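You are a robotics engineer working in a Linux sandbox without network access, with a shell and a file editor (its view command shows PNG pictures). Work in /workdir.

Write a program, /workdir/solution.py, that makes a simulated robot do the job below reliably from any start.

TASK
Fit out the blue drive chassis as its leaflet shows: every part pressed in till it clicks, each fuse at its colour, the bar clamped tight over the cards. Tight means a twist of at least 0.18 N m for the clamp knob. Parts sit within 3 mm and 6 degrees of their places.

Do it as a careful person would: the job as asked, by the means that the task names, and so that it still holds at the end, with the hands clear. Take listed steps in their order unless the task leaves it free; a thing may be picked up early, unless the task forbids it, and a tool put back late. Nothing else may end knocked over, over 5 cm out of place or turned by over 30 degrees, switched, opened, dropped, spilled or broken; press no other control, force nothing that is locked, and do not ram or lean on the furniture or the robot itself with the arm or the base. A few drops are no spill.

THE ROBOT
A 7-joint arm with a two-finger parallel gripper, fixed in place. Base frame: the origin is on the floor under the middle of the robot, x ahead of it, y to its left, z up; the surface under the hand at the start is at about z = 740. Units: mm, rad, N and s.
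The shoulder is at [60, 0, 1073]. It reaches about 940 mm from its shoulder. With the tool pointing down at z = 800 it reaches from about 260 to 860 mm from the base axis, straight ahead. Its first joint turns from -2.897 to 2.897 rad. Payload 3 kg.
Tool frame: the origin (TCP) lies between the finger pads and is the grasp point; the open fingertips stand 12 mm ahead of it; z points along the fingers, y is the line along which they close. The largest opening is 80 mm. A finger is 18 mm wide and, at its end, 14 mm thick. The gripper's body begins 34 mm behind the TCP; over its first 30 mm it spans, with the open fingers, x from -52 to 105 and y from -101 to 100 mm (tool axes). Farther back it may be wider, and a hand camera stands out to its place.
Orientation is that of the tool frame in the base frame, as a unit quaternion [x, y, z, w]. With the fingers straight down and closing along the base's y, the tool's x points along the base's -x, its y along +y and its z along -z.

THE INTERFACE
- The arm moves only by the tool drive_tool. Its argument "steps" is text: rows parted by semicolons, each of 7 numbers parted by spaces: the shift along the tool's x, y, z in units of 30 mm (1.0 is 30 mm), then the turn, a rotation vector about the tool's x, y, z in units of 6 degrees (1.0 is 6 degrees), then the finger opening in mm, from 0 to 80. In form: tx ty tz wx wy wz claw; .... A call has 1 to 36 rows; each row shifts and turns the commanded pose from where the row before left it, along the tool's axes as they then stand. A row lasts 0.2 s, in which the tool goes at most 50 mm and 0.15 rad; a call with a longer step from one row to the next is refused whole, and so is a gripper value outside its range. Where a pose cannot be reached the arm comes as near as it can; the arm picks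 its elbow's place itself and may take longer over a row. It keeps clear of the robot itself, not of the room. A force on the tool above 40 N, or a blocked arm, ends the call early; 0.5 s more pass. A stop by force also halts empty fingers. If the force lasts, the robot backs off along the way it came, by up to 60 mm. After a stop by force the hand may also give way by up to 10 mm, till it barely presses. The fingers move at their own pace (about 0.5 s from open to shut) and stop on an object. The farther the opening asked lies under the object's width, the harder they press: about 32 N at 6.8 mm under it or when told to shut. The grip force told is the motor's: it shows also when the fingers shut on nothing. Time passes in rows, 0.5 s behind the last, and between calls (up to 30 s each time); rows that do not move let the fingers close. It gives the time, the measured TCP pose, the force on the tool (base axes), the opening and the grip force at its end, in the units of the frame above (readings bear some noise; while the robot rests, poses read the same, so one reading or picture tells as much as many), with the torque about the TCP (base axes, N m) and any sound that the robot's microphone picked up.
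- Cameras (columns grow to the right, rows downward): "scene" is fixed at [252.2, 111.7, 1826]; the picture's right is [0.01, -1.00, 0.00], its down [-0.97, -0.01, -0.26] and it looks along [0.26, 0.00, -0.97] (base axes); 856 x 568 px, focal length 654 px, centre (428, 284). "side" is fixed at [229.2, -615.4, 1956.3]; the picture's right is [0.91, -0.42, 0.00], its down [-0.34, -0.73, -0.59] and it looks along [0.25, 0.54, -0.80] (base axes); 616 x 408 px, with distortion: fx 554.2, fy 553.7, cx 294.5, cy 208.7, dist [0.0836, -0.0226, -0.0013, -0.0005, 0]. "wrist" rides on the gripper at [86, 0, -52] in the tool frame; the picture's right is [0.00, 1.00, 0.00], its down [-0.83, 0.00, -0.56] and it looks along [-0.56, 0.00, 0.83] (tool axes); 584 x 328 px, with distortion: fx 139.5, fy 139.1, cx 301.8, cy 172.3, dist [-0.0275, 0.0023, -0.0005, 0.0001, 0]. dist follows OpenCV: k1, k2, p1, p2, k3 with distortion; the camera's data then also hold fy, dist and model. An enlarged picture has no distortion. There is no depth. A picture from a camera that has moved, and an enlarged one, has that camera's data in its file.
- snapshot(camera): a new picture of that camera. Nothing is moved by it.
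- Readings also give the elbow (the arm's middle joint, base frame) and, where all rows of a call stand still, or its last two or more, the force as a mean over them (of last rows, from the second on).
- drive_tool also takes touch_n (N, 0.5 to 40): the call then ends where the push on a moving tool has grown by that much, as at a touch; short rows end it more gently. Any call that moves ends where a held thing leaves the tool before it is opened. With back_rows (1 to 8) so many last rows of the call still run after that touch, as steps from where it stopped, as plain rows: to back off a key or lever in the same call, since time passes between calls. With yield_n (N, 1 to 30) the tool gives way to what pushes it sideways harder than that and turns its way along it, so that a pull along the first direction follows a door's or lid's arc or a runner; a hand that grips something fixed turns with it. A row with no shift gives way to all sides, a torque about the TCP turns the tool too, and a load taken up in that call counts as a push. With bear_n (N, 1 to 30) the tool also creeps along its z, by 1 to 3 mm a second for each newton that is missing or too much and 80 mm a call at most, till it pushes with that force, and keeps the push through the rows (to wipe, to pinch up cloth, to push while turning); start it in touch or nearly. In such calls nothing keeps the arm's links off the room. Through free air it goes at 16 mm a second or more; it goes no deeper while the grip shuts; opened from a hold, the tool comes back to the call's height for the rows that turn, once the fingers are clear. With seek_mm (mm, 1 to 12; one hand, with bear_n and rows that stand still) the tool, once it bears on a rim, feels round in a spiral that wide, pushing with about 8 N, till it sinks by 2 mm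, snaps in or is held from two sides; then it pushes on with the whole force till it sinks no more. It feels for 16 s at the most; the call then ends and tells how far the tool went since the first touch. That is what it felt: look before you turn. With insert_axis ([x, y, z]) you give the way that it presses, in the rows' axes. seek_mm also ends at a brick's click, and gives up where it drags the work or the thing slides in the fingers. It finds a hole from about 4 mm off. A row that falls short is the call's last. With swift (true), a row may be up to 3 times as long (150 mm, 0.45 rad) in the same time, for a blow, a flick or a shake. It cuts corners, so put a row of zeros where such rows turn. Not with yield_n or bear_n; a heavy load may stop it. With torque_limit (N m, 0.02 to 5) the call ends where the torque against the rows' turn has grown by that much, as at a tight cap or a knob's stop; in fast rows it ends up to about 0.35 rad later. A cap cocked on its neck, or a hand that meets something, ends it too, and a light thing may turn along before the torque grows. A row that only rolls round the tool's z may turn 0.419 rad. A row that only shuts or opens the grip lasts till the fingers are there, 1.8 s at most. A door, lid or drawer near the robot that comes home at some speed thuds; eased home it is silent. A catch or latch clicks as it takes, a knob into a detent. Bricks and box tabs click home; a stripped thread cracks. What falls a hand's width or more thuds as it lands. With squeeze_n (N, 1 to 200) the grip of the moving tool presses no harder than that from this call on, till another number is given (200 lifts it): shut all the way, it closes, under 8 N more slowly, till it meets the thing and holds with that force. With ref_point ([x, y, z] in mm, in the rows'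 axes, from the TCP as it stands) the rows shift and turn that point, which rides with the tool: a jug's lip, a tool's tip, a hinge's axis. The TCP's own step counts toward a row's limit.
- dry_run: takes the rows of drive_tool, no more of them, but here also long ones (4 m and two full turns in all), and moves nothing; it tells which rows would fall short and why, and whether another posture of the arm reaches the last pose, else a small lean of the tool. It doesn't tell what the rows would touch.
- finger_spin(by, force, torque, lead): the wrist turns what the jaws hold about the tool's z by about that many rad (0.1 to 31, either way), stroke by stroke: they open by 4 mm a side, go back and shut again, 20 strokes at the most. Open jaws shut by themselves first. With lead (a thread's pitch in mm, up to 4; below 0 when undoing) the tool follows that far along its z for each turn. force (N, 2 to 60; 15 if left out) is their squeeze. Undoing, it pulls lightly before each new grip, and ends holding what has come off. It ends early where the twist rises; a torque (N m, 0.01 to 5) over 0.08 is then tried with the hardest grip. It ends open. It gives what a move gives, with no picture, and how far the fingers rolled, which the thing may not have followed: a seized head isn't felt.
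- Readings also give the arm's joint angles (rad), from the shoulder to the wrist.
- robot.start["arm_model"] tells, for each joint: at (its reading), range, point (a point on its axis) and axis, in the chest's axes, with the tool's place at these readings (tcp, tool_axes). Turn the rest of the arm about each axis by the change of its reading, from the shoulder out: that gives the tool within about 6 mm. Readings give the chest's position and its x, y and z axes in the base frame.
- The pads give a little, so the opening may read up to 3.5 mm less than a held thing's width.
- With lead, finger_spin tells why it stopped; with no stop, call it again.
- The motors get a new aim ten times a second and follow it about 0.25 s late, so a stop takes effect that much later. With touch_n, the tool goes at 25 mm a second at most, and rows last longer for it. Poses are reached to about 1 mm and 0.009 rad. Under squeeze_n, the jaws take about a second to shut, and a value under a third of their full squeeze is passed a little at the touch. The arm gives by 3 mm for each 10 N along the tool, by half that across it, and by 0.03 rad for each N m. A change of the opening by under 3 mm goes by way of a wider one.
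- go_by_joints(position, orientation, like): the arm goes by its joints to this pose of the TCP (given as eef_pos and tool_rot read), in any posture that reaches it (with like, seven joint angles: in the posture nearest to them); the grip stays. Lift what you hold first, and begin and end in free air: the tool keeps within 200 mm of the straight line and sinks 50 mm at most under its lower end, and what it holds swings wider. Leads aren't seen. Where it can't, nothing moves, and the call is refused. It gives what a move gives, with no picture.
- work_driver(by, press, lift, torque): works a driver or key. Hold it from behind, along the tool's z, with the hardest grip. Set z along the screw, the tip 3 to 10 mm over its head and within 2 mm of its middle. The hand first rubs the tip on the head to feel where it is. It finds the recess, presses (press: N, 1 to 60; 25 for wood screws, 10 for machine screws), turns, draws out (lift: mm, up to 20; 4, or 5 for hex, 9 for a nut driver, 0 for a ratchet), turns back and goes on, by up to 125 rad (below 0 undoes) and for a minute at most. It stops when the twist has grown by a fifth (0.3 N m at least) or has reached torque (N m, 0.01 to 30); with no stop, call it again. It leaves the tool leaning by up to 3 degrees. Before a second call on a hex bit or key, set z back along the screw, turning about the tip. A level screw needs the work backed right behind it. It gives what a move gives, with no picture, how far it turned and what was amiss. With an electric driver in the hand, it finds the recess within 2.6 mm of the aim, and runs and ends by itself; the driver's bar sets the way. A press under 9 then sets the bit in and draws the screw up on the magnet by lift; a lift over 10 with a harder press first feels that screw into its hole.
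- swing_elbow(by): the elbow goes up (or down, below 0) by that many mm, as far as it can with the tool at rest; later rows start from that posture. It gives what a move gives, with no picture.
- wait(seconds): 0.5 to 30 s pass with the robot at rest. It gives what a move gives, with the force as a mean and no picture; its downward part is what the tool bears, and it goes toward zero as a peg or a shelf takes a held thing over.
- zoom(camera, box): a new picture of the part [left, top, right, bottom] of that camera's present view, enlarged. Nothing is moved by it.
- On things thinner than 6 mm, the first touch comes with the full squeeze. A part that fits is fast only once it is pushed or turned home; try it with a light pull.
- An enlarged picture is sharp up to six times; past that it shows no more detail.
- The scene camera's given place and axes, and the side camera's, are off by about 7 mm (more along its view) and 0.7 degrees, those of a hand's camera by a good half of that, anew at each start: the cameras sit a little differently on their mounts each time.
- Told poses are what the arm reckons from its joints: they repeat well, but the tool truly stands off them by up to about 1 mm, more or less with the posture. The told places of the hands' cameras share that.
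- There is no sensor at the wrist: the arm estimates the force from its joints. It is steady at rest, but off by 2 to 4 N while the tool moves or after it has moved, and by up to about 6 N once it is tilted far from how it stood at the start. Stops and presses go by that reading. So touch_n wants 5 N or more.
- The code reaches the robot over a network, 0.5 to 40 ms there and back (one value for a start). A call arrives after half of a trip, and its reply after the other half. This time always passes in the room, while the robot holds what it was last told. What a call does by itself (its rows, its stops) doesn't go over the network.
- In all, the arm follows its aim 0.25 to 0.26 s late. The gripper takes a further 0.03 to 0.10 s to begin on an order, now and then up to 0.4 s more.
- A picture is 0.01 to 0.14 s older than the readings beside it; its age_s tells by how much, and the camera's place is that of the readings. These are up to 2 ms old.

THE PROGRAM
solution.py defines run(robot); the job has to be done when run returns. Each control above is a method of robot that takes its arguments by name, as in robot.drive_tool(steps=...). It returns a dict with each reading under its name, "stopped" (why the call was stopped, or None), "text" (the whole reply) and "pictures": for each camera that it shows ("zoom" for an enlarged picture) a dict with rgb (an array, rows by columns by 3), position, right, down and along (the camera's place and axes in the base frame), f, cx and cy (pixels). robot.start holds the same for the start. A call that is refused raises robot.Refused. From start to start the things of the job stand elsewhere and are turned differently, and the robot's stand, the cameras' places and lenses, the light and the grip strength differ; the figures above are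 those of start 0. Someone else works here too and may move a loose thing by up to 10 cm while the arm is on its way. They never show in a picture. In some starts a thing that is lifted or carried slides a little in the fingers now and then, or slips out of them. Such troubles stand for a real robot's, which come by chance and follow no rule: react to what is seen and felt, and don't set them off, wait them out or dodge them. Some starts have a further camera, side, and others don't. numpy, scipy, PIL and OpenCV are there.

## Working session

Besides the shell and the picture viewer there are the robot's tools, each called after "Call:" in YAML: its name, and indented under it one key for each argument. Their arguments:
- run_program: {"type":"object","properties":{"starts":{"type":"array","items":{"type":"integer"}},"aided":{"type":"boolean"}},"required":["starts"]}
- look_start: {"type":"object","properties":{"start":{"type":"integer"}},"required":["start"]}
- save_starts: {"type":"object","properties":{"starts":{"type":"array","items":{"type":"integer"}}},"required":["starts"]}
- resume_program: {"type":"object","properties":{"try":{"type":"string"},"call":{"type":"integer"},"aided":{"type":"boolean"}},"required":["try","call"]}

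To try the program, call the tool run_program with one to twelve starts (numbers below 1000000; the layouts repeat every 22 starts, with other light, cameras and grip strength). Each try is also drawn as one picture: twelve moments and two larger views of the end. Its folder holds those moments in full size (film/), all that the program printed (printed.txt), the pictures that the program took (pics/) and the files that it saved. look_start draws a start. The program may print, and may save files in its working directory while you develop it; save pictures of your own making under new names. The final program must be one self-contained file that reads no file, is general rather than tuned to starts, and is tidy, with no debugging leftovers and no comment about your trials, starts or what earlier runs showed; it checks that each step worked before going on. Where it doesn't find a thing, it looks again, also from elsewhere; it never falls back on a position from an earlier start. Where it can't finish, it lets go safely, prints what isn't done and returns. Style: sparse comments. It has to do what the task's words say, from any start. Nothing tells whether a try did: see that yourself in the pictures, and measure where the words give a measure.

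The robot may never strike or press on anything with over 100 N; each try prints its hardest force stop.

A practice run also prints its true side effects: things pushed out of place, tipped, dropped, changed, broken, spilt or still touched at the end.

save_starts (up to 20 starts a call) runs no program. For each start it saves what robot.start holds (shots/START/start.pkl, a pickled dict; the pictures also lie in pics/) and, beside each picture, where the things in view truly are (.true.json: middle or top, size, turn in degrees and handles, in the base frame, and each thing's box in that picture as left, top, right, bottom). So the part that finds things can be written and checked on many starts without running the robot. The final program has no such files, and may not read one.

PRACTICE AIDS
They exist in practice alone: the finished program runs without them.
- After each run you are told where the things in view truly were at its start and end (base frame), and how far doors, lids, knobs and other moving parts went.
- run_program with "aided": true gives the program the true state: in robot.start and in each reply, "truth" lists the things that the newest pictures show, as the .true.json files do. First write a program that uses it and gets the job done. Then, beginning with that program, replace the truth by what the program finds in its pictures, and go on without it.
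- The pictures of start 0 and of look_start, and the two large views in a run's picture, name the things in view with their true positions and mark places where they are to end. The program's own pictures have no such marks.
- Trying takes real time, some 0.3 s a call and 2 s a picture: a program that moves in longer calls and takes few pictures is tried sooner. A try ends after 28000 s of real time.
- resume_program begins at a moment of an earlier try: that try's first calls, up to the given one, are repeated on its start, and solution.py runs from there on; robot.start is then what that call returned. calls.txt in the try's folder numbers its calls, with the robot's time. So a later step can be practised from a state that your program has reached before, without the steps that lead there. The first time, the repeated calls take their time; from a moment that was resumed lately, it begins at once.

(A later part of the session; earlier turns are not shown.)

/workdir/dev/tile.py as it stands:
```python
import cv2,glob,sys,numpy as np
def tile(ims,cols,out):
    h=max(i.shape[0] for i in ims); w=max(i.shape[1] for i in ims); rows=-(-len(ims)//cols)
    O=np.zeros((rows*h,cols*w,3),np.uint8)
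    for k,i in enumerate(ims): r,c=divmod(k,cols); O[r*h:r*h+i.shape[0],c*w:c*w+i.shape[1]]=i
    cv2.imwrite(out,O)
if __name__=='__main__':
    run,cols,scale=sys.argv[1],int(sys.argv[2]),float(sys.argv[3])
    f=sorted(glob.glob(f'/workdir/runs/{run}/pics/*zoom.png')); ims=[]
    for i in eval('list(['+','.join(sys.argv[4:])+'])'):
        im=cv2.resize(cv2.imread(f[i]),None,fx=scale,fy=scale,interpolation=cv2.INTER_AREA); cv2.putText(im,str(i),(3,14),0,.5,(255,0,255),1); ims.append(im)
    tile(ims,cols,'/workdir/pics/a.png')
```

View /workdir/start0/pics/000_scene.png

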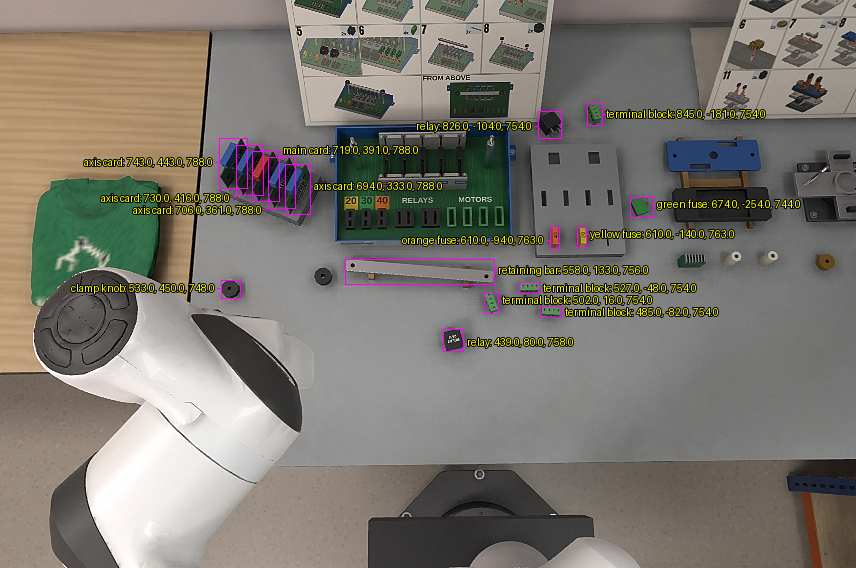

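```bash
cd /workdir && python3 dev/tile.py 012_start0 3 0.8 "*range(6,15)" && cat runs/012_start0/printed.txt | head -50; head -30 runs/012_start0/log.txt | cut -c1-260
```

```text
t 94.81123471260071 5.581294657 29
4.6 [-102.62    0.85  278.  ] tilt [-0.   -0.11] yaw 0.2 err [-0.02  0.35  0.7 ] F [2.3, -0.4, -0.7] w 80.0 0.1 q [0.539, 0.12, -0.342, 2.07, 0.049, 0.958, 0.084] 
# chassis 36150.12 [-5.    5.   15.    0.    0.   -0.05]
# view [-7.5   5.43  2.41 -0.29 -0.48 -4.87] 0.78
#   frame [707.89 130.07 740.94  -0.02  -0.03   0.13] lens [-0.14  0.05  0.33  0.68  0.42  0.23]
8.7 [ -70.47 -113.06  197.96] tilt [0.18 0.03] yaw 89.9 err [ 0.03 -0.46  0.66] F [2.3, 0.8, 0.6] w 80.0 0.1 q [0.319, 0.265, -0.298, 2.1, 0.112, 0.792, -1.62] 
# view [-5.46 -4.17 -0.34 -0.12  0.02 -0.03] 0.81
#   frame [707.68 124.71 741.55  -0.05  -0.07  -0.07] lens [-4.42 -0.92 -0.81  0.46  0.13  0.42]
12.6 [-52.88 -56.93 181.87] tilt [25.23  0.16] yaw -0.2 err [-0.28  0.34 -0.58] F [2.3, -1.2, 3.2] w 80.0 0.0 q [0.29, 0.367, -0.29, 2.005, 0.71, 0.913, -0.457] 
# view [-0.15 -0.17 -0.52 -0.03  0.09 -0.01] 0.82
#   frame [707.42 124.98 740.18  -0.09  -0.05   0.2 ] lens [-5.17 -1.17  0.1   0.64  0.43  0.07]
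14.3 [-107.86    0.46  199.51] tilt [  0.05 -25.02] yaw 0.0 err [ 0.66 -0.04  0.34] F [1.6, -2.7, 1.2] w 80.0 0.1 q [0.923, 0.15, -0.691, 2.478, -0.11, 0.124, 0.361] 
# view [ 0.32 -0.26  0.15 -0.01  0.08  0.  ] 0.81
#   frame [707.35 124.86 740.96  -0.13  -0.03   0.13] lens [-4.56 -0.87 -0.64  0.62  0.27  0.1 ]
15.4 [-107.83   -0.05  198.91] tilt [  0.11 -24.92] yaw 0.1 err [ 0.43 -0.43  0.42] F [2.0, -2.9, 1.4] w 80.0 0.1 q [0.922, 0.148, -0.688, 2.478, -0.105, 0.124, 0.356] out of reach, approached as far as the arm can: row 1
17.1 [-52.3   58.26 182.2 ] tilt [-25.06   0.04] yaw 0.1 err [0.3  0.08 0.18] F [1.3, -0.1, -1.3] w 80.0 0.0 q [0.944, 0.578, -0.623, 1.787, -0.096, 1.038, 0.426] 
# view [ 0.07  0.26 -0.31  0.05  0.12  0.02] 0.8
#   frame [707.4  124.92 740.67  -0.04   0.02   0.11] lens [-4.8  -0.97 -0.43  0.63  0.33  0.21]
18.4 [-52.76  58.44 182.26] tilt [-25.14  -0.16] yaw 0.2 err [-0.01  0.05  0.02] F [1.2, 0.5, -2.2] w 80.0 0.1 q [0.82, 0.536, -0.478, 1.787, -0.195, 1.047, 0.489] out of reach, approached as far as the arm can: row 1
21.5 [-69.83  77.26 197.27] tilt [ 0.04 -0.02] yaw -70.3 err [-0.19 -0.78 -0.03] F [1.1, -0.9, 0.1] w 80.0 0.0 q [0.834, 0.396, -0.529, 1.958, 0.26, 0.853, 1.389] 
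# view [ 0.78 -0.31 -0.39  0.09 -0.06  0.1 ] 0.82
#   frame [707.63 124.72 740.6   -0.03   0.     0.08] lens [-5.03 -1.   -0.26  0.61  0.32  0.32]
23.0 [-69.93  78.26 197.34] tilt [-0.06  0.06] yaw -70.0 err [-0.02  0.29 -0.02] F [0.0, -0.5, 0.2] w 80.0 0.0 q [0.511, 0.353, -0.183, 1.96, 0.082, 0.838, 1.504] out of reach, approached as far as the arm can: row 1
25.5 [-138.55  220.88  337.41] tilt [-0.31 -0.  ] yaw 0.3 err [0.44 0.38 0.35] F [1.6, -1.4, 0.1] w 80.0 0.1 q [0.565, 0.199, 0.037, 1.792, -0.012, 1.154, 0.599] 
27.5 [-139.09  -39.52  337.57] tilt [-0.08 -0.  ] yaw 0.2 err [-0.11 -0.02  0.51] F [1.3, -0.7, -0.5] w 80.0 0.0 q [0.325, -0.101, -0.154, 2.168, -0.019, 1.075, 0.176] 
29.4 [-138.94 -300.52  337.33] tilt [-0.08  0.11] yaw 0.2 err [ 0.05 -1.02  0.27] F [0.3, -0.1, 0.0] w 80.0 0.0 q [0.082, -0.035, -0.41, 2.087, -0.017, 1.086, -0.323] 
30.2 [-138.84 -299.62  337.44] tilt [-0.08  0.11] yaw 0.2 err [0.13 0.24 0.28] F [0.1, 0.1, 0.5] w 80.0 0.0 q [0.082, -0.035, -0.408, 2.089, -0.017, 1.086, -0.321] out of reach, approached as far as the arm can: row 1
31.7 [  41.36 -379.36  338.5 ] tilt [0.03 0.11] yaw 0.2 err [0.34 0.14 1.44] F [-0.6, 1.7, 0.8] w 80.0 0.0 q [-0.089, 0.677, -0.421, 1.112, 0.26, 1.405, -0.473] 
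32.5 [  41.46 -379.16  337.5 ] tilt [-0.08  0.11] yaw 0.2 err [ 0.32  0.29 -0.06] F [-0.4, 0.6, 0.5] w 80.0 0.1 q [-0.087, 0.674, -0.421, 1.119, 0.26, 1.398, -0.471] out of reach, approached as far as the arm can: row 1
33.4 [  77.28 -358.7   317.91] tilt [-0.2   0.11] yaw 0.2 err [ 0.4  0.8 -0.3] F [1.9, -2.9, -0.6] w 80.0 0.1 q [-0.108, 0.82, -0.387, 0.913, 0.279, 1.452, -0.417] 
34.3 [  77.28 -358.7   317.81] tilt [-0.08  0.11] yaw 0.2 err [ 0.26  0.52 -0.29] F [1.6, -2.5, -0.2] w 80.0 0.1 q [-0.108, 0.819, -0.387, 0.916, 0.281, 1.45, -0.417] out of reach, approached as far as the arm can: row 1
```

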